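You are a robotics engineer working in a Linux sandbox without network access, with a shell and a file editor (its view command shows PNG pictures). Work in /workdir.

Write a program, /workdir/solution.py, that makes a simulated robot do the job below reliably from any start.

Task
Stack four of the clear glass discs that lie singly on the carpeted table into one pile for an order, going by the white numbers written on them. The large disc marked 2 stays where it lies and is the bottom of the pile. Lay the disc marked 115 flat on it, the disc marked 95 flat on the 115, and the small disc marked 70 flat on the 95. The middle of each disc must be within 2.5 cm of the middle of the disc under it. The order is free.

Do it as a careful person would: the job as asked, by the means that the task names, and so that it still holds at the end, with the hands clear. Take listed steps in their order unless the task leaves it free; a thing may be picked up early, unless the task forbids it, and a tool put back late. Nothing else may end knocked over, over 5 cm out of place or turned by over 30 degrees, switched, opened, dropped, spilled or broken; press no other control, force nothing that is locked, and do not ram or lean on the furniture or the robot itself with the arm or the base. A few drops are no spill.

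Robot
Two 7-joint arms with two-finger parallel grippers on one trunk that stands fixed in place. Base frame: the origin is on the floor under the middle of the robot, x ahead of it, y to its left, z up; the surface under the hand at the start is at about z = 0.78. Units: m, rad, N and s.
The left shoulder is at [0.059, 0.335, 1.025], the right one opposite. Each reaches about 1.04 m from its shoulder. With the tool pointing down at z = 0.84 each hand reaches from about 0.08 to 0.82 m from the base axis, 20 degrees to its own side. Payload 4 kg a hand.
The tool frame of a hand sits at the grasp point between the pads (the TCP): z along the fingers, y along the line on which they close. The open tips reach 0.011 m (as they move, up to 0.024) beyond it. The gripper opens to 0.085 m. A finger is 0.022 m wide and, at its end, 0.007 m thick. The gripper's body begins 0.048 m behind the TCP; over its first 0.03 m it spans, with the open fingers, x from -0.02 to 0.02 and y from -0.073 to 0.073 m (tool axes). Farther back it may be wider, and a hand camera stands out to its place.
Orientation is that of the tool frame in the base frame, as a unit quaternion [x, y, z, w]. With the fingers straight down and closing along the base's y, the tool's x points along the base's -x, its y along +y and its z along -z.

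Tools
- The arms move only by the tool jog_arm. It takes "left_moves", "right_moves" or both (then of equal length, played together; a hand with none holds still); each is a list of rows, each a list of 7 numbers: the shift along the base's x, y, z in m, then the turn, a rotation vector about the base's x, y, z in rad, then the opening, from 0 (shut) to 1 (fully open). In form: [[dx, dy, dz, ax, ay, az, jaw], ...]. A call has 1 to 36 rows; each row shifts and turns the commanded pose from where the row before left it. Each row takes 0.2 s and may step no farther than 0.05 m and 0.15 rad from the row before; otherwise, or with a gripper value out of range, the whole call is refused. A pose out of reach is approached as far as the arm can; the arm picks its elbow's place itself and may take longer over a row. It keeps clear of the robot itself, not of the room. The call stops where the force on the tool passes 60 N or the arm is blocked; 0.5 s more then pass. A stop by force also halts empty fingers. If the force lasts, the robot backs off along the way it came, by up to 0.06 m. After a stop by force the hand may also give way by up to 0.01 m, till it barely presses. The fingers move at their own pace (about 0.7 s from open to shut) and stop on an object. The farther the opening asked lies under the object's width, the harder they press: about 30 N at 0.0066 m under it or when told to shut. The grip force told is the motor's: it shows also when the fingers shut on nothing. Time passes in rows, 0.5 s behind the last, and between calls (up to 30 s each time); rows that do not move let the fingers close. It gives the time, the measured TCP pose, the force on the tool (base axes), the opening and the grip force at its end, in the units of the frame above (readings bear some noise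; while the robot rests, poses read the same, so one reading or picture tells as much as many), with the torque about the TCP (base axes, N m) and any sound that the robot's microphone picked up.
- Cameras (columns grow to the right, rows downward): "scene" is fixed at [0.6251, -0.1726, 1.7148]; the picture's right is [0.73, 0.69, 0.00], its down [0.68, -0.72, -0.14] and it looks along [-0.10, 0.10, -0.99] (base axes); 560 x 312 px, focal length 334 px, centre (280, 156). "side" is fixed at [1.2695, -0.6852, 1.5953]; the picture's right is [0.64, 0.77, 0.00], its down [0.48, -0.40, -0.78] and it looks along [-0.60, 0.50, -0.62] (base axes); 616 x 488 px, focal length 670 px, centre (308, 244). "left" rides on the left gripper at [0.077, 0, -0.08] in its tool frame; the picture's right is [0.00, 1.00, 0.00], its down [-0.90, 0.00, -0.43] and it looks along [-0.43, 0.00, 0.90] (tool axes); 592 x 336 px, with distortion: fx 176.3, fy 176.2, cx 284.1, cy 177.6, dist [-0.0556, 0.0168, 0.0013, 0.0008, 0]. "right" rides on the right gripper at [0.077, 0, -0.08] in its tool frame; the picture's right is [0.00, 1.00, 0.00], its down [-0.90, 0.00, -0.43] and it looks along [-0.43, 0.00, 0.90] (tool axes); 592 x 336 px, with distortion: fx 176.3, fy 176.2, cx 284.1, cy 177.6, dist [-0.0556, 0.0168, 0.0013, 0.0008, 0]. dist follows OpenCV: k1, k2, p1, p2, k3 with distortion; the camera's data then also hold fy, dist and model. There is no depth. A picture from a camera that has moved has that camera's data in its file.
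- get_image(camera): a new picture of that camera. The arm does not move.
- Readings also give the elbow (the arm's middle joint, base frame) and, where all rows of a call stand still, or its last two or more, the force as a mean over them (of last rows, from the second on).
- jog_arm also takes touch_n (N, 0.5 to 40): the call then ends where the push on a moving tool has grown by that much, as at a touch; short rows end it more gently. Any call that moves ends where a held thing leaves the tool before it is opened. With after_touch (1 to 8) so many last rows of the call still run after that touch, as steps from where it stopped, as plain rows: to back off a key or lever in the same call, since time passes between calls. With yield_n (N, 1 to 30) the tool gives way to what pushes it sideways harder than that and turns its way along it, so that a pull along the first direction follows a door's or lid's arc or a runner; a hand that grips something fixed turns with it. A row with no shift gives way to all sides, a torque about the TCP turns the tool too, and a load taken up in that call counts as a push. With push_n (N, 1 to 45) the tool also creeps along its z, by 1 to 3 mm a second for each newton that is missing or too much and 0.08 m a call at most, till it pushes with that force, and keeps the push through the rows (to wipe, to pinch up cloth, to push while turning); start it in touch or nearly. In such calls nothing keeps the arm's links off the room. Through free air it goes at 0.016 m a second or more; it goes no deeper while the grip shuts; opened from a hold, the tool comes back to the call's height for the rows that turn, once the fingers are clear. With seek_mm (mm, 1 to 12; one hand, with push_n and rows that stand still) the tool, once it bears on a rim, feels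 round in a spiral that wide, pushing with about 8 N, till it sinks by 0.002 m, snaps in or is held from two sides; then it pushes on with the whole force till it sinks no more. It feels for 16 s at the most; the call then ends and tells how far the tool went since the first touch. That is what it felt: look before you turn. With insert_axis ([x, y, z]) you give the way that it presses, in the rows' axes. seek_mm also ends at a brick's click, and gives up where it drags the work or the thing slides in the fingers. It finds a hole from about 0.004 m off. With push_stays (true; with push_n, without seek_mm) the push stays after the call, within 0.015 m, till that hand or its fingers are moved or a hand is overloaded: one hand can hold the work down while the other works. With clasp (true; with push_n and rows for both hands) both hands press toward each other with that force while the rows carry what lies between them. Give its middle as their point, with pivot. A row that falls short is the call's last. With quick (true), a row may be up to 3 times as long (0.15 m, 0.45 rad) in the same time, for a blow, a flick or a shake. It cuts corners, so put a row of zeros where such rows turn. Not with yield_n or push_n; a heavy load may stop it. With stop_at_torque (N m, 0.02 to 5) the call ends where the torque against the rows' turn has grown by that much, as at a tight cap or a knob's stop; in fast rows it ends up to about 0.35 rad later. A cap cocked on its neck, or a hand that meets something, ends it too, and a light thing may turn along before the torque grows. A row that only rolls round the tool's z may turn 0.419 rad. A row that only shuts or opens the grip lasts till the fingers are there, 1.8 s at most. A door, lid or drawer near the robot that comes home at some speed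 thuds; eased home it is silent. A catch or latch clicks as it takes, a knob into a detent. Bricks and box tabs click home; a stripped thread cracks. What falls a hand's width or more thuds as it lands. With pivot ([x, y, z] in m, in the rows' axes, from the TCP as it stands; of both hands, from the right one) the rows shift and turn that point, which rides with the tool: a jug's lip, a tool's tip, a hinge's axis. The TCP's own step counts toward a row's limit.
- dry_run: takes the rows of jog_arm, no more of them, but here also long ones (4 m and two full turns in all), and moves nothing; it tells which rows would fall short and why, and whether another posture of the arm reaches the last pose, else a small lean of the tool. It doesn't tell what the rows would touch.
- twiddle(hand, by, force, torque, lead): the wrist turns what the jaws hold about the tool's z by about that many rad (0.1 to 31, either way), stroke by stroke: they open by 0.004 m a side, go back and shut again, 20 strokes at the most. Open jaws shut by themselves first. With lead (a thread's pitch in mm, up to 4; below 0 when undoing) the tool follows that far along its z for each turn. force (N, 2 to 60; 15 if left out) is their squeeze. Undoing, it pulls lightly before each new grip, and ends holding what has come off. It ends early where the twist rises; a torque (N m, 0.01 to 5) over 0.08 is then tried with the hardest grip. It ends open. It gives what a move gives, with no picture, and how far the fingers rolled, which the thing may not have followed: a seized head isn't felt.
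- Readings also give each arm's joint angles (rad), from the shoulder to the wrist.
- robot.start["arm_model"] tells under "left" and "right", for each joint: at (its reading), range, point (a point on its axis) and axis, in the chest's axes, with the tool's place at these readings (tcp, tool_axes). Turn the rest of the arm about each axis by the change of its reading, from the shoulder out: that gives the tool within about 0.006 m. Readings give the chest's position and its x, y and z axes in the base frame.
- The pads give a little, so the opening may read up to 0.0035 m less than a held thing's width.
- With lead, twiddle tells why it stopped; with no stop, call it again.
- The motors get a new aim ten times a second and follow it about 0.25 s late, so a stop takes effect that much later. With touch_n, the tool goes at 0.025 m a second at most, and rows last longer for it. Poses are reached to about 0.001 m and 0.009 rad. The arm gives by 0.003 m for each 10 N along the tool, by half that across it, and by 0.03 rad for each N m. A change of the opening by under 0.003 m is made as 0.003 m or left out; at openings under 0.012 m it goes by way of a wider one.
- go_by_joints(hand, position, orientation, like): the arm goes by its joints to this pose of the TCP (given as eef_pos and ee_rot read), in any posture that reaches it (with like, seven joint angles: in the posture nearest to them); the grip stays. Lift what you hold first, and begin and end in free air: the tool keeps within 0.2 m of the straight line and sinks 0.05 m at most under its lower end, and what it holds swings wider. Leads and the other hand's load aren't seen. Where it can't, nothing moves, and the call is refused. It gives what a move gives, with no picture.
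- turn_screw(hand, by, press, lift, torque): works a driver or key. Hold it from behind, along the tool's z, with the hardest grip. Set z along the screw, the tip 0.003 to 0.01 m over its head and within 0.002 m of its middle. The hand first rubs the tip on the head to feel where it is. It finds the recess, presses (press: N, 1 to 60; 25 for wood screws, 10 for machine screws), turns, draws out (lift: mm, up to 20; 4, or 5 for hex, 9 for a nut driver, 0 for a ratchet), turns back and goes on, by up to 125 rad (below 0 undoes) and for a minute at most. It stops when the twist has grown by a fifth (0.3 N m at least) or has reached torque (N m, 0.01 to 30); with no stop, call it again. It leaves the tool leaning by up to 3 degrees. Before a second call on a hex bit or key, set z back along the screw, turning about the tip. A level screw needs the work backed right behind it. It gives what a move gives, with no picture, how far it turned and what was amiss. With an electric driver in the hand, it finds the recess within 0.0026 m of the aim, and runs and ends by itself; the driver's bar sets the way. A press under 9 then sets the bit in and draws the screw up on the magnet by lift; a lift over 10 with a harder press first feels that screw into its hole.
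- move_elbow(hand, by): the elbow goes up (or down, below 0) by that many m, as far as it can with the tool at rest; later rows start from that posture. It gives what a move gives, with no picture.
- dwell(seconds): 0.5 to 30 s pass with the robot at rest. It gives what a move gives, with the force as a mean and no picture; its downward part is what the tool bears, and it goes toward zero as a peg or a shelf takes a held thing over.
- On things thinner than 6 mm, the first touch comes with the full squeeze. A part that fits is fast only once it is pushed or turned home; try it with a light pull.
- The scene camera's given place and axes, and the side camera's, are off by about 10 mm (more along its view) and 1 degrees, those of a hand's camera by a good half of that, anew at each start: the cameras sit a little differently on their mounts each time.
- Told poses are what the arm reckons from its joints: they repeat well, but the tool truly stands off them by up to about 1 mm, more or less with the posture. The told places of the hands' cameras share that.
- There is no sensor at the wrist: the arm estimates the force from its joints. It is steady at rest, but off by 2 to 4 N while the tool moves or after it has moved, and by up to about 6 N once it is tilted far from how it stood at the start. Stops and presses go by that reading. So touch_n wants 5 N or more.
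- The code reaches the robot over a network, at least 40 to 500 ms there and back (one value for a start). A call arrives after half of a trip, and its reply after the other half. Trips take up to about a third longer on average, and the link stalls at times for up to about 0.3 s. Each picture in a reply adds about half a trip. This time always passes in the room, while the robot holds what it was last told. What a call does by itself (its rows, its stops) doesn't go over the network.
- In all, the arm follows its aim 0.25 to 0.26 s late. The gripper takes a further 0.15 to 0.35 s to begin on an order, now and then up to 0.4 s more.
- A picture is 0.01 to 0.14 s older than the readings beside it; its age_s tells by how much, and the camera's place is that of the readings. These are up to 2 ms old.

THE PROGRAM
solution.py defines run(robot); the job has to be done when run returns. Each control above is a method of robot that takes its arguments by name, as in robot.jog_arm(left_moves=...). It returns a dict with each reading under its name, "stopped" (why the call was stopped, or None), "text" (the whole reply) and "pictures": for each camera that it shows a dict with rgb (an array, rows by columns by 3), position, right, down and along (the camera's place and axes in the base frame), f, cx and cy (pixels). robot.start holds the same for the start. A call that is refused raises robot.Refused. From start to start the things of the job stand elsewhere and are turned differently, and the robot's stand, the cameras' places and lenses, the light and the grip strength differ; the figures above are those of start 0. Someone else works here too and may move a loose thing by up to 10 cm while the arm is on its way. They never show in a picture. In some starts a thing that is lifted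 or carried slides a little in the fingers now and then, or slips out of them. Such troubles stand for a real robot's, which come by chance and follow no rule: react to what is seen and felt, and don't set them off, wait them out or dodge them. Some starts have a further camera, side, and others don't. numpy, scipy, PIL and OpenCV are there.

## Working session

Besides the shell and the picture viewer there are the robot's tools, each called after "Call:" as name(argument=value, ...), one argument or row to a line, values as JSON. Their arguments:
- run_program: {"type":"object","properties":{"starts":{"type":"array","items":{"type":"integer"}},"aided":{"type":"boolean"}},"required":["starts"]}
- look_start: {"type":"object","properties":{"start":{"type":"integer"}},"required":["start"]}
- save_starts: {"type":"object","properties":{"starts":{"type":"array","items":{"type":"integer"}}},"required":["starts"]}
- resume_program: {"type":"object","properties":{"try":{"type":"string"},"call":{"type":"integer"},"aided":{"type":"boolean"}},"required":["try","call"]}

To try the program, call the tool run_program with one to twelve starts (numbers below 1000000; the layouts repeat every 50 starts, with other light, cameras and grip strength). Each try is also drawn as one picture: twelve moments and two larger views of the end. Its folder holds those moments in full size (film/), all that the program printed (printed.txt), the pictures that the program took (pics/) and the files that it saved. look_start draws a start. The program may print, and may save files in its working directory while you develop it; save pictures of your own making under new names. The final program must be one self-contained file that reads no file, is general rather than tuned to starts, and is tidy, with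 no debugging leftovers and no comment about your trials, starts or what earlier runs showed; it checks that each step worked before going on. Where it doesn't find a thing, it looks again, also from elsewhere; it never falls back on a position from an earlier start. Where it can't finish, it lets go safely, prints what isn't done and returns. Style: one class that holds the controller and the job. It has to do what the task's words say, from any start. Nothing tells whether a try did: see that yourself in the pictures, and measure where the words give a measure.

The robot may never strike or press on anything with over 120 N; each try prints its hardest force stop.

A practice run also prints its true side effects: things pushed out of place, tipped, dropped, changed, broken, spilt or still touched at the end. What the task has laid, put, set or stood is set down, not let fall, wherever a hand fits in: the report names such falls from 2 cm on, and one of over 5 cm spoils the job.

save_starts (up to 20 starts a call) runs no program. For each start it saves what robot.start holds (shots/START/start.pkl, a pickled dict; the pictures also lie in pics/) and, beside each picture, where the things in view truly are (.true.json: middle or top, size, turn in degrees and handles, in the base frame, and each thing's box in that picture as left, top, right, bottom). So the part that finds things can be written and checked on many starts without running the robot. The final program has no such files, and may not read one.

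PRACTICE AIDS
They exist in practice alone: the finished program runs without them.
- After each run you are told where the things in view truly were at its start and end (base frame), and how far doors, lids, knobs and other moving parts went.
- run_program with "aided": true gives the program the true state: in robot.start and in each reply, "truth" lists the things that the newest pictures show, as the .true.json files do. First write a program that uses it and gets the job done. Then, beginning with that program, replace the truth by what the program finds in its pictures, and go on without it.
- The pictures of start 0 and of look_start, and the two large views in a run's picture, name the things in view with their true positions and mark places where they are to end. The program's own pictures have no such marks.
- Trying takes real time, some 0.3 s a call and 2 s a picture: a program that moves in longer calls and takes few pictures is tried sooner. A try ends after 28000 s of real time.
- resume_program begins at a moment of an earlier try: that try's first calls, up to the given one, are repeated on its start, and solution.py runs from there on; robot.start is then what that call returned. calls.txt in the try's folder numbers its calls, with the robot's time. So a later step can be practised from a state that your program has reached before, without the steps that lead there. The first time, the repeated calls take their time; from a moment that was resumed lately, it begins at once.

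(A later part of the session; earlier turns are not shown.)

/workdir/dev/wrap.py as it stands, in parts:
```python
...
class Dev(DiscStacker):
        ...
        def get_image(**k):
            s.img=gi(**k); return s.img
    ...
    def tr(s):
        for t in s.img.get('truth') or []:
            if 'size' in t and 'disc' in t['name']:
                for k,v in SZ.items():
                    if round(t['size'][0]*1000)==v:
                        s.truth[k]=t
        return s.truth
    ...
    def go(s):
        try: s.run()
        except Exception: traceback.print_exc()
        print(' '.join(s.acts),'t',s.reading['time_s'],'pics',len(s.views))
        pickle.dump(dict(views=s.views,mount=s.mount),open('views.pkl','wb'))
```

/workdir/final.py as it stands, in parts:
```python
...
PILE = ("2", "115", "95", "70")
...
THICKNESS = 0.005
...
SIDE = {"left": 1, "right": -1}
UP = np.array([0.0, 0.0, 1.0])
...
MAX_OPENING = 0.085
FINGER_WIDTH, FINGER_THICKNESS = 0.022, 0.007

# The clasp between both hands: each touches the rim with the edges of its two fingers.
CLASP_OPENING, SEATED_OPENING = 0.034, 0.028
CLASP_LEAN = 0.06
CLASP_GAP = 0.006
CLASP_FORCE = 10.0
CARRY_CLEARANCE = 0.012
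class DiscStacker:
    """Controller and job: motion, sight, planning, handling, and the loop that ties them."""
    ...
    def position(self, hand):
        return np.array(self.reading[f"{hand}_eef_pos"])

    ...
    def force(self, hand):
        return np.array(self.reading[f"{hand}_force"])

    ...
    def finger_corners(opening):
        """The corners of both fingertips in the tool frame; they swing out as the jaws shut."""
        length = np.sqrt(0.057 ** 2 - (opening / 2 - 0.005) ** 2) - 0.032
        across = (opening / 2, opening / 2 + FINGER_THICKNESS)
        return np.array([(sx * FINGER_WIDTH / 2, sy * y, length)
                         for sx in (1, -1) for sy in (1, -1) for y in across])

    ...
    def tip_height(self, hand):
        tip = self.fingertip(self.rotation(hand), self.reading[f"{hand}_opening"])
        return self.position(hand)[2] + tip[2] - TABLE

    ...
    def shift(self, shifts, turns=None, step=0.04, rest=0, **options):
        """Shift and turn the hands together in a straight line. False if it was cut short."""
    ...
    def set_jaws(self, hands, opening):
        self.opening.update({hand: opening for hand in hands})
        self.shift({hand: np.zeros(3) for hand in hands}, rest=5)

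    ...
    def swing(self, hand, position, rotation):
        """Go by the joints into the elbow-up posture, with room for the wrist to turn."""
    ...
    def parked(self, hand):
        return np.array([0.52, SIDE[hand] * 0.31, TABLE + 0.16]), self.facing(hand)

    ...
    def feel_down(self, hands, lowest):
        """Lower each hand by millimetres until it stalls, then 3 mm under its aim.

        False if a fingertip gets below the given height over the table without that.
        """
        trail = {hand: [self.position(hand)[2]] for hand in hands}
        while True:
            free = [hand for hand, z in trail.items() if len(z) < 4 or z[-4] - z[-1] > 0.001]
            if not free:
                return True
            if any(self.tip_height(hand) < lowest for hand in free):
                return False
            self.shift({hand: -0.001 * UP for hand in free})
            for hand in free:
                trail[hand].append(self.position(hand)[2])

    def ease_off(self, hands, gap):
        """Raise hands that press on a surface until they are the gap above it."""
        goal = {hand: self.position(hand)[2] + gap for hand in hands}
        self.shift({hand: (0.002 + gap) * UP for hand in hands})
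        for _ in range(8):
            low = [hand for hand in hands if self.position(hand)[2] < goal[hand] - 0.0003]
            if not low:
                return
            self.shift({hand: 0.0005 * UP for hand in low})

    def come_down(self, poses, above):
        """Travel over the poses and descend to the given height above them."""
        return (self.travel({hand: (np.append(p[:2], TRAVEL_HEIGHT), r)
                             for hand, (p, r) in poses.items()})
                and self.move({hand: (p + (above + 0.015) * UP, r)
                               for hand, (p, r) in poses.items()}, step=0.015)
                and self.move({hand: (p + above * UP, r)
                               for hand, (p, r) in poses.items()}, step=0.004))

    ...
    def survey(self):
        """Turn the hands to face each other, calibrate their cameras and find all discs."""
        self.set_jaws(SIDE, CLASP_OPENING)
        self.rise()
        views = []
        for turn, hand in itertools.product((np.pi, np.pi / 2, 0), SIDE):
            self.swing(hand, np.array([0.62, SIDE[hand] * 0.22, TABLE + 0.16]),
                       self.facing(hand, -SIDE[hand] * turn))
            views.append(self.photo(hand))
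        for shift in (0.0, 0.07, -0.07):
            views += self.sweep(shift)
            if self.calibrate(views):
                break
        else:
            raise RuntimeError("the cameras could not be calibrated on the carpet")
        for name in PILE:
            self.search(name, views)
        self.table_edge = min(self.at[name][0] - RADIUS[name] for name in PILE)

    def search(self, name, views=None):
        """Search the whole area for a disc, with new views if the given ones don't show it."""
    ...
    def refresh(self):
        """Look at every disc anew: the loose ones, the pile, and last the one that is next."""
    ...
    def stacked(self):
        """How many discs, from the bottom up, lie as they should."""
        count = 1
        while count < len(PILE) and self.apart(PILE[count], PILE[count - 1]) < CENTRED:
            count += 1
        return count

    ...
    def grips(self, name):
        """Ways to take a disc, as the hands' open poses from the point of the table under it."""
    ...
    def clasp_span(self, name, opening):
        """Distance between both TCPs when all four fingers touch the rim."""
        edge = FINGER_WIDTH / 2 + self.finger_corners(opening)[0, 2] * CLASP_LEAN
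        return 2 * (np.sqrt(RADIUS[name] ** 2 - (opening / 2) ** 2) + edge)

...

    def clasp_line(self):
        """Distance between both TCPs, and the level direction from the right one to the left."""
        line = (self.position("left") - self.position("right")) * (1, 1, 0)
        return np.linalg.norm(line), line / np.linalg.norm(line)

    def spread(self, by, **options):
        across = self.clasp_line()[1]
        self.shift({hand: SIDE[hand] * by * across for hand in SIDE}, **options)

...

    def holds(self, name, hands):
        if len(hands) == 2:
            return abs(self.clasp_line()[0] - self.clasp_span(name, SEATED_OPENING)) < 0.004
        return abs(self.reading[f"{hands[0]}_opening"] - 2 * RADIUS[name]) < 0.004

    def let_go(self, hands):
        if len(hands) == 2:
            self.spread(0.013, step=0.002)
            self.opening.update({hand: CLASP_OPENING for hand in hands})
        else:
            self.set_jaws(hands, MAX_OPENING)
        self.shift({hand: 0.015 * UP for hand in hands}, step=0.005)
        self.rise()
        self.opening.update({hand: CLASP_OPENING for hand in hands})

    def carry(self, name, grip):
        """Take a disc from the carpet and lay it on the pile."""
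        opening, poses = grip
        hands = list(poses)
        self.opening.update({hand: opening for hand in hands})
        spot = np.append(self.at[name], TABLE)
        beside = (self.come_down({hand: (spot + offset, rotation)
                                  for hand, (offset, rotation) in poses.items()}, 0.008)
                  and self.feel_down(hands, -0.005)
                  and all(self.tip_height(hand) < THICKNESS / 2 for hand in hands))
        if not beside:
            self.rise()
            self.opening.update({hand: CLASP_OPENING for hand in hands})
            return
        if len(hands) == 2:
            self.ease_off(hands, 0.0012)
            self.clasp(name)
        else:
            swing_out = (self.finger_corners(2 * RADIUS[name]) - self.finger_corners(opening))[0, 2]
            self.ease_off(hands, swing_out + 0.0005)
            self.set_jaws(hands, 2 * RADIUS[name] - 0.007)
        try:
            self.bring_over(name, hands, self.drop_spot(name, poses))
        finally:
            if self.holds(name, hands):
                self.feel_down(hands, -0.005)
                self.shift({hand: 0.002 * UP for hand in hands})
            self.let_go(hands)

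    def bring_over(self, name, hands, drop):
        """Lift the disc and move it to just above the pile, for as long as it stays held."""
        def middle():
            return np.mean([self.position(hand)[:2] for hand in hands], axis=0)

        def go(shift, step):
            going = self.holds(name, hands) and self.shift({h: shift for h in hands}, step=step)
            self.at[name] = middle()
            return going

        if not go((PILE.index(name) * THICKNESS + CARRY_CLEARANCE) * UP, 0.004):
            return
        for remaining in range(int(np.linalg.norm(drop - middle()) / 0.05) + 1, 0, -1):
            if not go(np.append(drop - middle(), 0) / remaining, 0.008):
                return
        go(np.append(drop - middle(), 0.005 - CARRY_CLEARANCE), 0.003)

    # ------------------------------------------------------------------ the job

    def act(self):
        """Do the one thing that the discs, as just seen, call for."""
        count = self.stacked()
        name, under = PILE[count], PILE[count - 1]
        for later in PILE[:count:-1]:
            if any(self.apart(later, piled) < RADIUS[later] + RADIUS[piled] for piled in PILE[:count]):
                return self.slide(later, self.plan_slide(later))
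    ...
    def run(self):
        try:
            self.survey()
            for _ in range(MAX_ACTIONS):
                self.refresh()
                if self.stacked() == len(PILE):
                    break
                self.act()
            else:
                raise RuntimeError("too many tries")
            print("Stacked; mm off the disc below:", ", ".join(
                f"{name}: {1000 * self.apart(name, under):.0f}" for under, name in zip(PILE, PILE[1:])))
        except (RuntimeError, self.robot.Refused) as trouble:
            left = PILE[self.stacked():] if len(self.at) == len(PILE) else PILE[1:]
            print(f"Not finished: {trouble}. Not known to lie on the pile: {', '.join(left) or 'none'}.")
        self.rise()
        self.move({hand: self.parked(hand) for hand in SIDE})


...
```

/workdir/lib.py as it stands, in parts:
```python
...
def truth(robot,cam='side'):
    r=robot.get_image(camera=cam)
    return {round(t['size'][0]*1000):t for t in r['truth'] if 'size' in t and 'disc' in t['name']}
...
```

```bash
cd /workdir && python3 - <<'E'
s=open('final.py').read()
a=s.index('    def ease_off(');b=s.index('    def come_down(')
s=s[:a]+s[b:]
s=s.replace('''        """Lower each hand by millimetres until it stalls, then 3 mm under its aim.
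''','''        """Lower each hand by millimetres until it stalls and presses with a few newtons.
''')
s=s.replace("CLASP_LEAN = 0.06","CLASP_LEAN = 0.035")
s=s.replace("FINGER_WIDTH, FINGER_THICKNESS = 0.022, 0.007","FINGER_WIDTH, FINGER_THICKNESS = 0.022, 0.007\nPAD_GIVE = 0.001")
s=s.replace("edge = FINGER_WIDTH / 2 + self.finger_corners(opening)[0, 2] * CLASP_LEAN","edge = FINGER_WIDTH / 2 - PAD_GIVE + self.finger_corners(opening)[0, 2] * CLASP_LEAN")
a=s.index('    def spread(');b=s.index('    def holds(')
s=s[:a]+'''    def spread(self, by, rise=0.0):
        across = self.clasp_line()[1]
        self.shift({hand: SIDE[hand] * by * across + rise * UP for hand in SIDE}, step=0.002)

    def clasp(self, name):
        """Touch the rim with both hands, shut the jaws a little so all fingers bear, and press."""
        def squeeze():
            return (self.force("left") - self.force("right")) @ self.clasp_line()[1] / 2

        touching = self.clasp_span(name, CLASP_OPENING)
        self.spread((touching + 0.004 - self.clasp_line()[0]) / 2)
        unloaded = squeeze()
        self.spread((touching - 0.004 - self.clasp_line()[0]) / 2)
        self.set_jaws(SIDE, SEATED_OPENING)
        for _ in range(5):
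            if squeeze() - unloaded > CLASP_FORCE or not self.holds(name, list(SIDE)):
                break
            self.spread(-0.001)

'''+s[b:]
s=s.replace("CLASP_FORCE = 10.0","CLASP_FORCE = 9.0")
s=s.replace("self.spread(0.013, step=0.002)","self.spread(0.013, rise=0.006)")
s=s.replace('''            self.ease_off(hands, 0.0012)
            self.clasp(name)''','''            self.shift({hand: 0.001 * UP for hand in hands})
            self.clasp(name)''')
s=s.replace("self.ease_off(hands, swing_out + 0.0005)","self.shift({hands[0]: (swing_out + 0.001) * UP})")
s=s.replace("self.shift({hand: 0.002 * UP for hand in hands})","self.shift({hand: 0.001 * UP for hand in hands})")
s=s.replace('''        for name in PILE:
            self.search(name, views)''','''        for name in reversed(PILE):
            self.search(name, views)''')
s=s.replace('''                self.refresh()
                if self.stacked() == len(PILE):
                    break
                self.act()
''','''                self.act()
                self.refresh()
                if self.stacked() == len(PILE):
                    break
''')
open('final.py','w').write(s)
E
cat > solution.py <<'E'
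import sys; sys.path.insert(0,'/workdir/dev')
from wrap import *
import final
class T(Dev):
    def see(s):
        s.robot.get_image(camera='scene'); s.tr()
        s.at={k:np.array(s.truth[k]['centre'][:2]) for k in PILE}
    def bring_over(s,name,hands,drop):
        sp=lambda:round((s.clasp_line()[0]-s.clasp_span(name,final.SEATED_OPENING))*1000,1)
        a=sp(); z=[round(s.tip_height(h)*1000,1) for h in hands]
        s.shift({h:0.025*UP for h in hands},step=0.004)
        s.shift({h:np.array([0.02,0,0]) for h in hands},step=0.008);s.shift({h:np.array([-0.02,0,0]) for h in hands},step=0.008)
        s.robot.dwell(seconds=5)
        s.robot.get_image(camera='scene'); t=s.tr()[name]
        print(s.tag,'span',a,sp(),'z',*z,'tilt',t['tilt'],t['foot_top_z'],'F',round(float((s.force('left')-s.force('right'))[1]/2),1))
        s.shift({h:-0.018*UP for h in hands},step=0.004)
def run(robot):
    s=T(robot); s.set_jaws(SIDE,0.034)
    for h in SIDE: s.swing(h,*s.parked(h))
    for seat in (0.028,0.034):
      final.SEATED_OPENING=seat
      for name in('95','115'):
        for off in((0,0),(0.002,0),(-0.004,0.002),(0.007,-0.003)):
            s.see(); s.at[name]=s.at[name]+off; s.tag=f'{seat} {name} {off}'
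            s.carry(name,next(s.grips(name)))
E
```

```text
(no output)
```

Call:
run_program(
  starts=[19],
  aided=true,
)

```text
start 19: the program ran to its end; ended at 748 s after 642 calls; force stops 0; side effects: none; picture: runs/010_start19/film.png
truly, at the start (base frame, m): raw glass disc middle [0.41, -0.2, 0.782], turned -90.0 degrees; raw glass disc middle [0.38, 0.0, 0.782], turned -90.0 degrees; seamed glass disc middle [0.503, 0.174, 0.782], turned 73.0 degrees; seamed glass disc middle [0.67, -0.035, 0.782], turned -167.0 degrees; raw glass disc middle [0.72, 0.464, 0.792], turned -10.0 degrees; raw glass disc middle [0.72, 0.467, 0.787], turned -50.0 degrees; paint marker middle [0.81, 0.31, 0.789], turned -15.0 degrees; raw glass disc middle [0.72, 0.47, 0.782], turned -90.0 degrees
truly, at the end (base frame, m): raw glass disc middle [0.41, -0.202, 0.782], turned -88.0 degrees; raw glass disc middle [0.38, 0.0, 0.782], turned -90.0 degrees; seamed glass disc middle [0.504, 0.172, 0.782], turned 76.0 degrees; seamed glass disc middle [0.67, -0.035, 0.782], turned -167.0 degrees; curled sandpaper middle [0.671, -0.432, 0.801], its own corners [[0.708, -0.457, 0.83], [0.633, -0.41, 0.83], [0.642, -0.394, 0.81], [0.718, -0.44, 0.809]], 36% lying open; crumpled tissue middle [0.584, -0.6, 0.796], its own corners [[0.555, -0.575, 0.78], [0.561, -0.629, 0.792], [0.606, -0.62, 0.78], [0.61, -0.59, 0.79]], 26% lying open
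truly, parts that move: grinder switch turns from -7 (shut) to 7 (open) degrees: -7 at the start, -7 to -7 on the way, -7 at the end
0.028 95 (0, 0) span 0.6 0.7 z -0.5 -1.9 tilt 2 [0.797, 0.807] F 13.2
0.028 95 (0.002, 0) span 0.2 -0.1 z -0.5 -1.8 tilt 2 [0.798, 0.807] F 12.3
0.028 95 (-0.004, 0.002) span 0.3 0.3 z -0.7 -1.7 tilt 3 [0.797, 0.807] F 12.4
0.028 95 (0.007, -0.003) span 2.4 1.9 z -0.5 -1.6 tilt 2 [0.797, 0.807] F 11.8
0.028 115 (0, 0) span -0.7 -0.8 z -0.5 -0.9 tilt 1 [0.803, 0.81] F 7.6
0.028 115 (0.002, 0) span 0.3 -0.2 z -0.5 -1.3 tilt 2 [0.799, 0.808] F 11.6
0.028 115 (-0.004, 0.002) span 0.2 0.2 z -0.6 -0.9 tilt 2 [0.798, 0.807] F 10.1
0.028 115 (0.007, -0.003) span 1.5 1.5 z -0.4 -1.2 tilt 2 [0.798, 0.808] F 10.9
0.034 95 (0, 0) span 0.8 0.6 z -0.7 -1.6 tilt 2 [0.799, 0.808] F 12.1
0.034 95 (0.002, 0) span 2.0 1.9 z -0.5 -1.8 tilt 3 [0.798, 0.808] F 10.2
0.034 95 (-0.004, 0.002) span 1.3 0.6 z -0.6 -1.7 tilt 2 [0.798, 0.808] F 12.1
0.034 95 (0.007, -0.003) span 4.3 4.1 z -0.6 -1.7 tilt 1 [0.8, 0.808] F 7.7
0.034 115 (0, 0) span -0.3 -0.6 z -0.6 -1.4 tilt 2 [0.799, 0.808] F 11.7
0.034 115 (0.002, 0) span 1.4 1.3 z -0.6 -1.2 tilt 3 [0.797, 0.809] F 11.3
0.034 115 (-0.004, 0.002) span 1.1 1.0 z -0.8 -1.0 tilt 3 [0.796, 0.81] F 9.9
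0.034 115 (0.007, -0.003) span 3.3 3.3 z -0.6 -1.2 tilt 2 [0.798, 0.808] F 11.9
```

```bash
cd /workdir && grep -B1 -A2 ' 0. 25.\]' runs/010_start19/log.txt | cut -c1-175 | head -24; grep -A12 -m1 'FELT' runs/010_start19/log.txt | cut -c1-175
```

```text
[55.1]   mv l d[-0. -1.  0.] p[0.5043 0.2307 0.8041] F[ 1.9 13.3  6.4] o0.0263 r d[0. 1. 0.] p[0.5041 0.1176 0.8027] F[ -1.  -12.8   8.8] o0.0277  
[57.1]   mv l d[ 0.  0. 25.] p[0.5037 0.2303 0.8257] F[ 3.4 12.5  0.1] o0.0259 r d[ 0.  0. 25.] p[0.5033 0.1174 0.8212] F[ -0.7 -11.9   0.5] o0.0281  
[58.3]   mv l d[20.  0.  0.] p[0.5242 0.2303 0.8258] F[ 1.3 12.1  0.7] o0.0256 r d[20.  0.  0.] p[0.5239 0.1173 0.8216] F[ -0.5 -11.5  -0.1] o0.0277  
[59.5]   mv l d[-20.   0.   0.] p[0.5039 0.2304 0.826 ] F[ 1.7 14.  -0.3] o0.0256 r d[-20.   0.   0.] p[0.5034 0.1172 0.8207] F[  0.9 -12.5   1.1] o0.0277  
--
[101.4]   mv l d[-0. -1.  0.] p[0.506  0.2308 0.804 ] F[ 0.3 13.2  5.7] o0.0288 r d[0. 1. 0.] p[0.5057 0.1181 0.8028] F[ -2.8 -13.6  11.8] o0.0284  
[103.4]   mv l d[ 0.  0. 25.] p[0.506  0.2299 0.8256] F[ 2.6 11.5  0.8] o0.0288 r d[ 0.  0. 25.] p[0.506  0.1177 0.8205] F[ -0.8 -12.   -0.7] o0.0284  
[104.6]   mv l d[20.  0.  0.] p[0.5261 0.2297 0.8256] F[ 1.8 10.7  0.1] o0.0288 r d[20.  0.  0.] p[0.5258 0.1174 0.821 ] F[ -0.5 -10.2   2.1] o0.0284  
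[105.8]   mv l d[-20.   0.   0.] p[0.5057 0.23   0.8258] F[ 2.2 12.5  1.7] o0.0288 r d[-20.   0.   0.] p[0.506  0.1176 0.8209] F[  0.5 -12.1   0.4] o0.0281  
--
[148.6]   mv l d[ 0. -1.  0.] p[0.5033 0.2316 0.8039] F[ 2.3 11.6  6.3] o0.0281 r d[-0.  1.  0.] p[0.5048 0.1188 0.8027] F[ -0.9 -12.9  10.3] o0.0288  
[150.6]   mv l d[ 0.  0. 25.] p[0.5021 0.2312 0.8265] F[ 1.6 12.5 -0.3] o0.0281 r d[ 0.  0. 25.] p[0.5036 0.1183 0.8208] F[  0.5 -12.1  -0.9] o0.0288  
[151.8]   mv l d[20.  0.  0.] p[0.5224 0.2315 0.8264] F[ 0.7 11.8  0.4] o0.0281 r d[20.  0.  0.] p[0.524  0.1189 0.8211] F[ -1.3 -10.6   0.1] o0.0288  
[153.0]   mv l d[-20.   0.   0.] p[0.5022 0.2311 0.826 ] F[ 2.8 12.3  1.6] o0.0281 r d[-20.   0.   0.] p[0.5042 0.1183 0.8204] F[  0.7 -12.6   0.7] o0.0288  
--
[193.6]   mv l d[ 0. -1.  0.] p[0.5115 0.2303 0.8039] F[ 0.5 14.4  6.3] o0.0284 r d[-0.  1.  0.] p[0.5143 0.1155 0.8031] F[  1.8 -12.   11.5] o0.0252  
[195.6]   mv l d[ 0.  0. 25.] p[0.5105 0.2298 0.825 ] F[ 0.2 13.5  1. ] o0.0284 r d[ 0.  0. 25.] p[0.5137 0.1151 0.8208] F[  0.8 -11.8   0.4] o0.0284  
[196.8]   mv l d[20.  0.  0.] p[0.5306 0.2294 0.825 ] F[ 0.4 12.3  0.6] o0.0284 r d[20.  0.  0.] p[0.5333 0.1149 0.8209] F[  0.9 -12.1   0.7] o0.0284  
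[198.0]   mv l d[-20.   0.   0.] p[0.5109 0.2296 0.8253] F[ 0.7 12.7  0.6] o0.0284 r d[-20.   0.   0.] p[0.5134 0.1152 0.8213] F[  1.9 -11.    0.6] o0.0284  
--
[240.6]   mv l d[-0. -1.  0.] p[ 0.4111 -0.1333  0.8042] F[-0.7  9.4  3.5] o0.0263 r d[0. 1. 0.] p[ 0.4105 -0.2658  0.8035] F[ 1.1 -8.6  2.5] o0.0288  
[242.6]   mv l d[ 0.  0. 25.] p[ 0.4111 -0.1326  0.8263] F[ 0.8  7.6 -1. ] o0.0263 r d[ 0.  0. 25.] p[ 0.4101 -0.2654  0.8277] F[ 2.4 -8.3 -0.8] o0.0288  
[243.8]   mv l d[20.  0.  0.] p[ 0.4312 -0.1331  0.8272] F[0.2 7.6 0.2] o0.0263 r d[20.  0.  0.] p[ 0.4303 -0.2654  0.8282] F[-0.2 -7.9  0.8] o0.0288  
[245.0]   mv l d[-20.   0.   0.] p[ 0.4112 -0.1326  0.8266] F[0.6 8.5 0.4] o0.0263 r d[-20.   0.   0.] p[ 0.4101 -0.265   0.8286] F[ 1.9 -6.7  1.1] o0.0288  
[45.9] FELT True [np.float64(-0.5), np.float64(-1.7)]
[46.7]   mv l d[0. 0. 1.] p[0.5035 0.235  0.8037] F[ 0.9 -0.5  6.4] o0.0338 r d[0. 0. 1.] p[0.5029 0.1132 0.8024] F[-0.7  0.4  6.9] o0.0346  
[47.8]   mv l d[-0.  -3.7  0. ] p[0.5036 0.2339 0.8036] F[1.4 2.4 5.6] o0.0338 r d[0.  3.7 0. ] p[0.5033 0.1145 0.8024] F[-0.2 -3.2  6.6] o0.0349  
[49.2]   mv l d[-0.  -6.5  0. ] p[0.5039 0.2302 0.8035] F[-0.1  8.9  4.8] o0.0338 r d[0.  6.5 0. ] p[0.5036 0.1181 0.8021] F[-1.5 -8.2  7.7] o0.0349  
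[51.9]   mv l d[0. 0. 0.] p[0.5042 0.2309 0.8041] F[1.1 8.8 6.1] o0.0263 r d[0. 0. 0.] p[0.5041 0.1175 0.8027] F[-0.4 -8.5  8.2] o0.0277  
[52.7]   mv l d[-0. -1.  0.] p[0.5042 0.2309 0.8041] F[ 1.  10.4  6.3] o0.0263 r d[0. 1. 0.] p[0.5041 0.1176 0.8027] F[-0.5 -8.6  8.2] o0.0277  
[53.5]   mv l d[-0. -1.  0.] p[0.5042 0.2308 0.8041] F[ 0.9 10.4  6.3] o0.0263 r d[0. 1. 0.] p[0.5041 0.1176 0.8027] F[ -0.8 -10.1   8.1] o0.0277  
[54.4]   mv l d[-0. -1.  0.] p[0.5043 0.2308 0.8041] F[ 0.4 12.   7. ] o0.0263 r d[0. 1. 0.] p[0.5041 0.1176 0.8027] F[ -0.8 -11.1   8. ] o0.0277  
[55.1]   mv l d[-0. -1.  0.] p[0.5043 0.2307 0.8041] F[ 1.9 13.3  6.4] o0.0263 r d[0. 1. 0.] p[0.5041 0.1176 0.8027] F[ -1.  -12.8   8.8] o0.0277  
[57.1]   mv l d[ 0.  0. 25.] p[0.5037 0.2303 0.8257] F[ 3.4 12.5  0.1] o0.0259 r d[ 0.  0. 25.] p[0.5033 0.1174 0.8212] F[ -0.7 -11.9   0.5] o0.0281  
[58.3]   mv l d[20.  0.  0.] p[0.5242 0.2303 0.8258] F[ 1.3 12.1  0.7] o0.0256 r d[20.  0.  0.] p[0.5239 0.1173 0.8216] F[ -0.5 -11.5  -0.1] o0.0277  
[59.5]   mv l d[-20.   0.   0.] p[0.5039 0.2304 0.826 ] F[ 1.7 14.  -0.3] o0.0256 r d[-20.   0.   0.] p[0.5034 0.1172 0.8207] F[  0.9 -12.5   1.1] o0.0277  
[66.9]   mv l d[ -0.  -0. -18.] p[0.5043 0.2299 0.8084] F[ 1.9 12.2  2.2] o0.0256 r d[ -0.  -0. -18.] p[0.5038 0.117  0.8034] F[ -0.3 -11.7   2.2] o0.0277  
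```

```bash
cd /workdir && cat > dev/feel.py <<'E'
import sys,re
# compact view of all feel_down sequences
for f in sys.argv[1:]:
    seq={'l':[],'r':[]}
    for line in open(f):
        if ' mv ' in line:
            for h,d,p,F in re.findall(r' ([lr]) d\[(.*?)\] p\[(.*?)\] F\[(.*?)\]',line):
                d=list(map(float,d.split()));p=list(map(float,p.split()));F=list(map(float,F.split()))
                if abs(d[2]+1)>0.01 or abs(d[0])+abs(d[1])>0: seq[h]=[]
                seq[h].append((p[2],F[2]))
        if 'FELT' in line:
            for h,q in seq.items():
                if len(q)>3: print(h,' '.join(f'{(z-q[-1][0])*1000:.1f}/{F:.0f}' for z,F in q[-11:]),line.split('FELT')[1].strip().replace('np.float64',''))
            seq={'l':[],'r':[]}
E
python3 dev/feel.py runs/010_start19/log.txt | head -24
```

```text
l 7.6/1 6.2/2 5.1/2 4.1/2 3.2/2 1.9/3 1.1/3 0.1/3 0.1/3 0.1/6 0.0/8 True [(-0.5), (-1.7)]
r 8.4/2 7.2/2 6.1/1 4.9/1 3.9/2 2.8/2 1.5/2 0.4/2 0.1/4 0.1/6 0.0/8 True [(-0.5), (-1.7)]
l 4.3/2 3.5/2 2.1/2 1.2/2 0.5/1 0.1/2 0.0/4 0.0/6 True [(-0.6), (-1.7)]
r 0.6/2 0.2/3 0.1/4 0.0/6 True [(-0.6), (-1.7)]
l 6.9/1 5.8/1 4.6/0 4.6/1 3.5/2 2.2/2 1.4/1 0.2/1 0.1/3 0.0/5 0.0/7 True [(-0.7), (-1.7)]
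r 7.3/2 6.5/1 5.2/2 4.4/2 3.6/2 2.7/2 2.3/2 0.5/2 0.1/4 0.0/6 0.0/8 True [(-0.7), (-1.7)]
l 3.5/0 2.7/1 2.0/1 0.7/1 0.0/1 0.0/3 0.0/5 True [(-0.4), (-1.6)]
r 0.2/2 0.1/3 0.0/4 0.0/6 True [(-0.4), (-1.6)]
l 7.4/0 6.1/2 5.2/2 4.2/1 3.0/2 3.0/2 2.0/1 0.7/1 0.1/1 0.0/3 0.0/5 True [(-0.3), (-1.5)]
r 7.1/2 6.0/2 4.9/3 3.6/3 2.3/2 1.6/3 1.4/3 0.5/4 0.1/6 0.0/8 0.0/9 True [(-0.3), (-1.5)]
l 3.6/2 3.6/2 2.0/2 0.8/1 0.4/2 0.1/4 0.0/4 True [(-0.3), (-1.6)]
r 0.1/3 0.1/4 0.1/5 0.0/6 True [(-0.3), (-1.6)]
l 6.6/2 5.4/2 4.5/1 4.5/1 2.8/1 1.9/2 1.9/2 0.5/2 0.1/5 0.0/7 0.0/9 True [(-0.6), (-1.7)]
r 6.7/2 5.4/3 5.3/3 3.6/3 2.4/3 1.5/3 1.4/3 0.2/4 0.1/5 0.1/7 0.0/8 True [(-0.6), (-1.7)]
l 3.9/1 2.9/2 1.5/1 0.2/0 0.1/0 0.1/3 0.0/5 True [(-0.7), (-1.6)]
r 0.6/2 0.2/3 0.0/5 0.0/5 True [(-0.7), (-1.6)]
l 6.5/2 5.3/2 4.6/1 3.3/2 2.3/2 2.3/2 1.2/2 0.1/1 0.1/3 0.0/5 0.0/7 True [(-0.4), (-1.3)]
r 8.0/2 7.2/2 6.2/2 5.0/2 4.1/3 3.1/3 2.0/3 0.9/2 0.1/3 0.1/4 0.0/7 True [(-0.4), (-1.3)]
l 4.5/1 3.2/2 2.8/2 1.4/2 0.2/2 0.1/2 0.1/4 0.0/5 True [(-0.4), (-1.3)]
r 6.7/2 6.5/2 5.1/3 3.9/3 2.6/3 2.6/3 1.5/2 0.2/3 0.1/6 0.1/8 0.0/10 True [(-0.4), (-1.3)]
l 7.0/2 6.2/2 5.2/2 5.1/2 3.2/2 2.0/2 1.1/3 0.9/3 0.1/3 0.0/6 0.0/6 True [(-0.6), (-1.3)]
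r 8.1/3 6.9/3 6.0/3 4.7/3 3.8/3 2.4/3 1.5/4 0.4/4 0.2/5 0.1/6 0.0/8 True [(-0.6), (-1.3)]
l 0.8/0 0.1/0 0.0/3 0.0/4 True [(-0.5), (-1.1)]
r 4.3/3 3.7/3 2.1/3 1.3/3 0.4/2 0.1/4 0.1/7 0.0/9 True [(-0.5), (-1.1)]
```

```bash
cd /workdir && python3 - <<'E'
s=open('final.py').read()
a=s.index('    def bring_over(');b=s.index('    # ------------------------------------------------------------------ the job')
s=s[:a]+'''    def bring_over(self, name, hands, drop):
        """Lift the disc, keep it level and bring it to just above the pile while it stays held."""
        base = {hand: self.position(hand)[2] + PILE.index(name) * THICKNESS for hand in hands}
        legs = int(np.linalg.norm(drop - self.at[name]) / 0.05) + 1
        start = self.middle(hands)
        route = [(start + (drop - start) * leg / legs, CARRY_CLEARANCE) for leg in range(legs + 1)]
        for spot, clearance in route[:1] + route + [(drop, 0.005)]:
            shifts = {hand: np.append(spot - self.middle(hands),
                                      base[hand] + clearance - self.position(hand)[2])
                      for hand in hands}
            if not self.holds(name, hands) or not self.shift(shifts, step=0.006):
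                break
        self.at[name] = self.middle(hands)

'''+s[b:]
s=s.replace('''    def clasp_line(self):''','''    def middle(self, hands):
        return np.mean([self.position(hand)[:2] for hand in hands], axis=0)

    def clasp_line(self):''')
s=s.replace('''            self.shift({hand: 0.001 * UP for hand in hands})
            self.clasp(name)''','''            self.shift({hand: 0.0015 * UP for hand in hands})
            self.clasp(name)''')
open('final.py','w').write(s)
E
cat > solution.py <<'E'
import sys; sys.path.insert(0,'/workdir/dev')
from wrap import *
import final
class T(Dev):
    def see(s):
        s.robot.get_image(camera='scene'); s.tr()
        s.at={k:np.array(s.truth[k]['centre'][:2]) for k in PILE}
    def bring_over(s,name,hands,drop):
        sp=lambda:round((s.clasp_line()[0]-s.clasp_span(name,final.SEATED_OPENING))*1000,1)
        a=sp(); z=[round(s.tip_height(h)*1000,1) for h in hands]
        s.dir=-s.dir
        DiscStacker.bring_over(s,name,hands,s.at[name]+(0.02*s.dir,0))
        s.robot.dwell(seconds=5)
        s.robot.get_image(camera='scene'); t=s.tr()[name]
        print(s.tag,'span',a,sp(),'z',*z,'tilt',t['tilt'],t['foot_top_z'],'F',round(float((s.force('left')-s.force('right'))[1]/2),1))
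def run(robot):
    s=T(robot); s.set_jaws(SIDE,0.034); s.dir=-1
    for h in SIDE: s.swing(h,*s.parked(h))
    for seat in (0.028,0.034):
      final.SEATED_OPENING=seat
      for name in('95','115'):
        for off in((0,0),(0.002,0),(-0.004,0.002),(0.007,-0.003)):
            s.see(); s.at[name]=s.at[name]+off; s.tag=f'{seat} {name} {off}'
            s.carry(name,next(s.grips(name)))
E
```

```text
(no output)
```

Call:
run_program(
  starts=[69],
  aided=true,
)

```text
start 69: the program ran to its end; ended at 869 s after 728 calls; force stops 0; side effects: none; picture: runs/011_start69/film.png
truly, at the start (base frame, m): raw glass disc middle [0.41, -0.2, 0.782], turned -90.0 degrees; raw glass disc middle [0.38, 0.0, 0.782], turned -90.0 degrees; seamed glass disc middle [0.503, 0.174, 0.782], turned 73.0 degrees; seamed glass disc middle [0.67, -0.035, 0.782], turned -167.0 degrees; curled sandpaper middle [0.671, -0.432, 0.801], its own corners [[0.708, -0.457, 0.83], [0.633, -0.41, 0.83], [0.642, -0.394, 0.81], [0.717, -0.44, 0.809]], 36% lying open; paint marker middle [0.81, 0.31, 0.789], turned -15.0 degrees; raw glass disc middle [0.72, 0.464, 0.792], turned -10.0 degrees; raw glass disc middle [0.72, 0.467, 0.787], turned -50.0 degrees; raw glass disc middle [0.72, 0.47, 0.782], turned -90.0 degrees; crumpled tissue middle [0.584, -0.6, 0.796], its own corners [[0.555, -0.575, 0.78], [0.561, -0.629, 0.792], [0.606, -0.62, 0.78], [0.61, -0.59, 0.79]], 26% lying open
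truly, at the end (base frame, m): raw glass disc middle [0.429, -0.209, 0.782], turned -90.0 degrees; raw glass disc middle [0.38, 0.0, 0.782], turned -90.0 degrees; seamed glass disc middle [0.517, 0.173, 0.782], turned 67.0 degrees; seamed glass disc middle [0.67, -0.035, 0.782], turned -167.0 degrees; curled sandpaper middle [0.671, -0.432, 0.801], its own corners [[0.708, -0.457, 0.83], [0.633, -0.41, 0.83], [0.642, -0.394, 0.81], [0.717, -0.44, 0.809]], 36% lying open; crumpled tissue middle [0.584, -0.6, 0.796], its own corners [[0.555, -0.575, 0.78], [0.561, -0.629, 0.792], [0.606, -0.62, 0.78], [0.61, -0.59, 0.79]], 26% lying open
truly, parts that move: grinder switch turns from -7 (shut) to 7 (open) degrees: -7 at the start, -7 to -7 on the way, -7 at the end
0.028 95 (0, 0) span 1.6 1.2 z -0.7 -0.6 tilt 0 [0.795, 0.8] F 8.7
0.028 95 (0.002, 0) span 1.2 0.9 z -0.2 -0.4 tilt 1 [0.795, 0.801] F 7.8
0.028 95 (-0.004, 0.002) span 0.4 0.5 z -0.4 -0.5 tilt 0 [0.794, 0.8] F 6.2
0.028 95 (0.007, -0.003) span 2.4 2.6 z -0.5 -0.6 tilt 3 [0.792, 0.802] F 9.3
0.028 115 (0, 0) span 0.8 0.8 z -0.7 -0.7 tilt 2 [0.787, 0.797] F 7.2
0.028 115 (0.002, 0) span 0.4 0.5 z -0.4 -0.3 tilt 0 [0.79, 0.795] F 8.4
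0.028 115 (-0.004, 0.002) span 0.7 1.0 z -0.7 -0.6 tilt 0 [0.789, 0.795] F 10.1
0.028 115 (0.007, -0.003) span 2.4 2.4 z -0.5 -0.5 tilt 1 [0.789, 0.795] F 10.6
0.034 95 (0, 0) span 0.7 0.6 z -0.6 -0.6 tilt 1 [0.795, 0.801] F 10.0
0.034 95 (0.002, 0) span 1.9 1.7 z -0.5 -0.3 tilt 2 [0.792, 0.802] F 9.4
0.034 95 (-0.004, 0.002) span 1.9 2.2 z -0.6 -0.6 tilt 3 [0.79, 0.801] F 9.0
0.034 95 (0.007, -0.003) span 4.9 4.9 z -0.4 -0.4 tilt 0 [0.78, 0.785] F 9.0
0.034 115 (0, 0) span 0.2 -0.0 z -0.4 -0.6 tilt 0 [0.79, 0.795] F 9.8
0.034 115 (0.002, 0) span 1.3 1.3 z -0.4 -0.3 tilt 2 [0.786, 0.797] F 6.9
0.034 115 (-0.004, 0.002) span 1.7 1.9 z -0.7 -0.4 tilt 3 [0.786, 0.798] F 8.1
0.034 115 (0.007, -0.003) span 4.3 4.3 z -0.5 -0.5 tilt 0 [0.78, 0.785] F 11.5
```

```bash
cd /workdir && cat > solution.py <<'E'
import sys; sys.path.insert(0,'/workdir/dev')
from wrap import *
def run(robot): Dev(robot).go()
E
```

```text
(no output)
```

Call:
run_program(
  starts=[1,4,11,21,25,29],
  aided=true,
)

```text
start 1: the program ran to its end; ended at 395 s after 258 calls; force stops 0; side effects: none; picture: runs/012_start1/film.png
truly, at the start (base frame, m): raw glass disc middle [0.631, -0.284, 0.782], turned -32.0 degrees; raw glass disc middle [0.587, -0.034, 0.782], turned 60.0 degrees; seamed glass disc middle [0.574, 0.157, 0.782], turned -178.0 degrees; seamed glass disc middle [0.875, -0.085, 0.782], turned -96.0 degrees
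truly, at the end (base frame, m): raw glass disc middle [0.586, -0.034, 0.787], turned -29.0 degrees; raw glass disc middle [0.587, -0.034, 0.782], turned 61.0 degrees; seamed glass disc middle [0.586, -0.034, 0.792], turned -177.0 degrees; seamed glass disc middle [0.586, -0.034, 0.797], turned -96.0 degrees; curled sandpaper middle [0.871, -0.482, 0.801], its own corners [[0.908, -0.507, 0.83], [0.833, -0.46, 0.83], [0.842, -0.444, 0.81], [0.917, -0.49, 0.809]], 36% lying open; raw glass disc middle [0.92, 0.414, 0.792], turned -10.0 degrees; raw glass disc middle [0.92, 0.417, 0.787], turned -50.0 degrees; raw glass disc middle [0.92, 0.42, 0.782], turned -90.0 degrees
Stacked; mm off the disc below: 115: 1, 95: 1, 70: 0
s115 c115 c95 s70 c70 t 394.6 pics 33

start 4: the program ran to its end; ended at 430 s after 262 calls; force stops 0; side effects: none; picture: runs/012_start4/film.png
truly, at the start (base frame, m): raw glass disc middle [0.692, -0.221, 0.782], turned 110.0 degrees; raw glass disc middle [0.63, 0.05, 0.782], turned -90.0 degrees; seamed glass disc middle [0.595, 0.223, 0.782], turned 144.0 degrees; seamed glass disc middle [0.851, 0.033, 0.782], turned -18.0 degrees
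truly, at the end (base frame, m): raw glass disc middle [0.63, 0.051, 0.787], turned 116.0 degrees; raw glass disc middle [0.63, 0.05, 0.782], turned -90.0 degrees; seamed glass disc middle [0.63, 0.051, 0.792], turned 143.0 degrees; seamed glass disc middle [0.629, 0.05, 0.797], turned -18.0 degrees; crumpled tissue middle [0.834, -0.55, 0.796], its own corners [[0.805, -0.525, 0.78], [0.811, -0.579, 0.792], [0.856, -0.57, 0.78], [0.86, -0.54, 0.79]], 26% lying open; curled sandpaper middle [0.921, -0.382, 0.801], its own corners [[0.958, -0.407, 0.83], [0.883, -0.36, 0.83], [0.892, -0.344, 0.81], [0.968, -0.39, 0.809]], 36% lying open
Stacked; mm off the disc below: 115: 2, 95: 1, 70: 1
s115 c115 c95 s70 c70 t 429.9 pics 33

start 11: the program ran to its end; ended at 410 s after 290 calls; force stops 0; side effects: none; picture: runs/012_start11/film.png
truly, at the start (base frame, m): raw glass disc middle [0.699, -0.226, 0.782], turned 73.0 degrees; raw glass disc middle [0.63, 0.0, 0.782], turned -90.0 degrees; seamed glass disc middle [0.783, 0.094, 0.782], turned 50.0 degrees; seamed glass disc middle [0.842, -0.042, 0.782], turned -1.0 degrees
truly, at the end (base frame, m): raw glass disc middle [0.629, 0.001, 0.787], turned 79.0 degrees; raw glass disc middle [0.63, 0.0, 0.782], turned -90.0 degrees; seamed glass disc middle [0.626, 0.001, 0.792], turned 54.0 degrees; seamed glass disc middle [0.626, 0.001, 0.797], turned 0.0 degrees; curled sandpaper middle [0.921, -0.432, 0.801], its own corners [[0.958, -0.457, 0.83], [0.883, -0.41, 0.83], [0.892, -0.394, 0.81], [0.967, -0.44, 0.809]], 36% lying open
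Stacked; mm off the disc below: 115: 1, 95: 3, 70: 0
s115 c115 s95 c95 s70 c70 t 409.7 pics 36

start 21: the program ran to its end; ended at 384 s after 283 calls; force stops 0; side effects: none; picture: runs/012_start21/film.png
truly, at the start (base frame, m): raw glass disc middle [0.727, -0.286, 0.782], turned -175.0 degrees; raw glass disc middle [0.63, 0.0, 0.782], turned -90.0 degrees; seamed glass disc middle [0.617, 0.173, 0.782], turned 48.0 degrees; seamed glass disc middle [0.892, -0.038, 0.782], turned -161.0 degrees
truly, at the end (base frame, m): raw glass disc middle [0.629, 0.0, 0.787], turned -179.0 degrees; raw glass disc middle [0.63, 0.0, 0.782], turned -90.0 degrees; seamed glass disc middle [0.628, 0.001, 0.792], turned 47.0 degrees; seamed glass disc middle [0.628, -0.001, 0.797], turned -161.0 degrees; curled sandpaper middle [0.921, -0.432, 0.801], its own corners [[0.958, -0.457, 0.83], [0.883, -0.41, 0.83], [0.892, -0.394, 0.81], [0.967, -0.44, 0.809]], 36% lying open
Stacked; mm off the disc below: 115: 1, 95: 0, 70: 1
s115 c115 c95 s70 s70 c70 t 383.5 pics 35

start 25: the program ran to its end; ended at 333 s after 255 calls; force stops 0; side effects: none; picture: runs/012_start25/film.png
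truly, at the start (base frame, m): raw glass disc middle [0.648, -0.307, 0.782], turned -63.0 degrees; raw glass disc middle [0.53, -0.05, 0.782], turned -90.0 degrees; seamed glass disc middle [0.482, 0.123, 0.782], turned -61.0 degrees; seamed glass disc middle [0.751, -0.068, 0.782], turned -22.0 degrees; curled sandpaper middle [0.821, -0.482, 0.801], its own corners [[0.858, -0.507, 0.83], [0.783, -0.46, 0.83], [0.792, -0.444, 0.81], [0.867, -0.49, 0.809]], 36% lying open; crumpled tissue middle [0.734, -0.65, 0.796], its own corners [[0.705, -0.625, 0.78], [0.711, -0.679, 0.792], [0.755, -0.67, 0.78], [0.76, -0.64, 0.79]], 26% lying open
truly, at the end (base frame, m): raw glass disc middle [0.532, -0.05, 0.787], turned -63.0 degrees; raw glass disc middle [0.53, -0.05, 0.782], turned -90.0 degrees; seamed glass disc middle [0.532, -0.049, 0.792], turned -61.0 degrees; seamed glass disc middle [0.532, -0.049, 0.797], turned -22.0 degrees; curled sandpaper middle [0.821, -0.482, 0.801], its own corners [[0.858, -0.507, 0.83], [0.783, -0.46, 0.83], [0.792, -0.444, 0.81], [0.867, -0.49, 0.809]], 36% lying open; raw glass disc middle [0.87, 0.414, 0.792], turned -10.0 degrees; raw glass disc middle [0.87, 0.417, 0.787], turned -50.0 degrees; raw glass disc middle [0.87, 0.42, 0.782], turned -90.0 degrees; crumpled tissue middle [0.734, -0.65, 0.796], its own corners [[0.705, -0.625, 0.78], [0.711, -0.679, 0.792], [0.755, -0.67, 0.78], [0.76, -0.64, 0.79]], 26% lying open
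Stacked; mm off the disc below: 115: 2, 95: 0, 70: 0
s115 c115 c95 s70 c70 t 333.4 pics 33

start 29: the program ran to its end; ended at 416 s after 312 calls; force stops 0; side effects: none; picture: runs/012_start29/film.png
truly, at the start (base frame, m): raw glass disc middle [0.661, -0.276, 0.782], turned 168.0 degrees; raw glass disc middle [0.63, 0.0, 0.782], turned -90.0 degrees; seamed glass disc middle [0.718, 0.141, 0.782], turned -172.0 degrees; seamed glass disc middle [0.89, -0.033, 0.782], turned -15.0 degrees; curled sandpaper middle [0.921, -0.432, 0.801], its own corners [[0.958, -0.457, 0.83], [0.883, -0.41, 0.83], [0.892, -0.394, 0.81], [0.967, -0.44, 0.809]], 36% lying open
truly, at the end (base frame, m): raw glass disc middle [0.63, 0.001, 0.787], turned 168.0 degrees; raw glass disc middle [0.63, 0.0, 0.782], turned -90.0 degrees; seamed glass disc middle [0.629, 0.0, 0.792], turned -172.0 degrees; seamed glass disc middle [0.629, 0.0, 0.797], turned -15.0 degrees; curled sandpaper middle [0.921, -0.432, 0.801], its own corners [[0.958, -0.457, 0.83], [0.883, -0.41, 0.83], [0.892, -0.394, 0.81], [0.967, -0.44, 0.809]], 36% lying open
Stacked; mm off the disc below: 115: 1, 95: 2, 70: 1
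s115 c115 s95 c95 s70 s70 c70 t 415.9 pics 38
```

```bash
cd /workdir && cat > dev/summ.py <<'E'
import sys,re,glob,ast,numpy as np
for d in sorted(sum([glob.glob(a) for a in sys.argv[1:]],[]),key=lambda d:(d[:8],int(d.split('start')[1]))):
    L=open(d+'/log.txt').read().replace('np.float64','').split('\n')
    hit=[];cov=[];err=[];num=[];cal='';sl=[];ca=[];sp=[];tilt=[];odd=[];q=[];mode=None;sw=0;F=0;ms=[];oth=[]
    for l in L:
        if ' CAL ' in l: cal+=' '+l.split()[2]+' %d %.2f %.2f'%ast.literal_eval(re.search(r'\(.*?\)',l).group())
        if ' RIM ' in l:
            m=re.search(r'RIM (\d+) view (\d+) n (\d+) .* hit (\S+) cov (\S+) err (\[.*?\]|None) others (\[.*?\])',l)
            if m[3]=='1':
                hit.append(float(m[4]));cov.append(float(m[5]))
                if m[6]!='None': err.append(np.hypot(*map(float,m[6][1:-1].split()[:2])))
            else: ms.append(float(m[4]))
        if ' NUM ' in l:
            s=sorted(ast.literal_eval(l[l.index('{'):]).values());num.append((s[-1],s[-2]))
        if ' SLIDE ' in l: mode='s'
        if ' CARRY ' in l: mode='c'
        if ' FELT ' in l:
            v=re.findall(r'-?\d+\.\d',l.split('FELT')[1]); (sl if mode=='s' else ca).append(('' if 'True' in l else '!')+'/'.join(v))
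        if ' SPAN ' in l: sp.append(l.split()[-1])
        if ' HELD ' in l: tilt.append(('' if 'HELD True' in l else '!')+re.search(r"'tilt': (\d+)",l)[1])
        if ' SWING ' in l: sw+=1
        if 'travel' in l:
            q+=[ast.literal_eval(x) for x in re.findall(r'\[[^\[]*?,.*?\]',l)]
            if 'False' in l: odd.append(l[:30])
        if ' mv ' in l:
            F=max([F]+[np.linalg.norm(list(map(float,x.split()))) for x in re.findall(r'F\[(.*?)\]',l)])
            t=re.sub(r'.* o0\.\d+','',l).strip()
            if t: odd.append(l.split()[0]+t[:150])
    q=np.array(q)
    print(d[5:],'cal',cal,'| multi %.2f hit %.2f cov %.2f err %.1f'%(min(ms),min(hit),min(cov),max(err or[0])),'num %.2f/%.2f'%(min(n[0] for n in num),max(n[1] for n in num)),'| sw',sw,'q3 %.2f q7 %.2f F %.0f'%(np.abs(q[:,2]).max(),q[:,6].min(),F))
    print('     slide',*sl,'| carry',*ca,'| span',*sp,'| tilt',*tilt,*odd[:6])
E
python3 dev/summ.py 'runs/012_*'
```

```text
012_start1 cal  True 1270 0.33 0.80 | multi 0.69 hit 0.99 cov 1.00 err 1.1 num 0.75/0.49 | sw 6 q3 0.11 q7 -2.45 F 17
     slide 4.0 2.9 | carry -1.0/-0.6 3.9/4.7 -1.0/-0.5 9.0/9.6 -0.0 14.9 | span 1.8 1.6 1.7 1.4 | tilt 1 1 0 [254.4]stopped in row 5 (right hand): the held thing left the tool; the commanded pose is now the measured one ['stopped in row 5 (right hand): the held thin
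012_start4 cal  True 1279 0.48 0.73 | multi 0.71 hit 0.96 cov 1.00 err 1.0 num 0.84/0.46 | sw 6 q3 0.13 q7 -2.66 F 14
     slide 4.1 3.4 | carry -0.2/-0.9 4.6/4.3 -0.3/-0.7 10.1/9.0 0.3 15.0 | span 0.5 0.9 1.2 1.2 | tilt 0 0 0 [280.6]stopped in row 1 (left hand): the held thing left the tool; the commanded pose is now the measured one ['stopped in row 1 (left hand): the held thing 
012_start11 cal  True 1549 0.30 0.83 | multi 0.74 hit 0.94 cov 1.00 err 1.2 num 0.62/0.45 | sw 6 q3 0.12 q7 -2.37 F 17
     slide 4.1 3.5 3.2 | carry -1.0/-0.4 4.3/4.6 -0.7/-0.4 9.0/9.6 0.0 15.0 | span 0.8 0.7 1.9 1.7 | tilt 0 3 0
012_start21 cal  True 1303 0.46 0.81 | multi 0.69 hit 0.97 cov 1.00 err 1.2 num 0.77/0.47 | sw 6 q3 0.15 q7 -2.55 F 15
     slide 3.9 2.7 3.7 | carry -1.4/-0.6 3.9/4.5 -1.2/-0.6 8.7/9.6 -0.1 14.9 | span 0.9 0.8 0.5 0.1 | tilt 0 1 0 [232.3]stopped in row 1 (right hand): the held thing left the tool; the commanded pose is now the measured one ['stopped in row 1 (right hand): the held thin
012_start25 cal  True 1328 0.31 0.89 | multi 0.68 hit 0.99 cov 1.00 err 1.4 num 0.77/0.46 | sw 6 q3 0.10 q7 -2.48 F 15
     slide 4.1 3.7 | carry -1.0/-0.7 4.5/6.4 -1.0/-0.3 9.2/9.0 -0.1 15.0 | span 1.2 1.0 0.9 1.0 | tilt 1 1 0 [165.4]stopped in row 1 (left hand): the held thing left the tool; the commanded pose is now the measured one ['stopped in row 1 (left hand): the held thing 
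012_start29 cal  True 1423 0.37 0.80 | multi 0.65 hit 0.93 cov 1.00 err 1.1 num 0.74/0.46 | sw 6 q3 0.12 q7 -2.39 F 17
     slide 3.8 3.9 2.4 3.4 | carry -0.9/-0.9 4.1/4.2 -0.7/-0.7 9.2/9.1 -0.3 14.7 | span 0.5 1.0 0.7 0.8 | tilt 1 0 0
```

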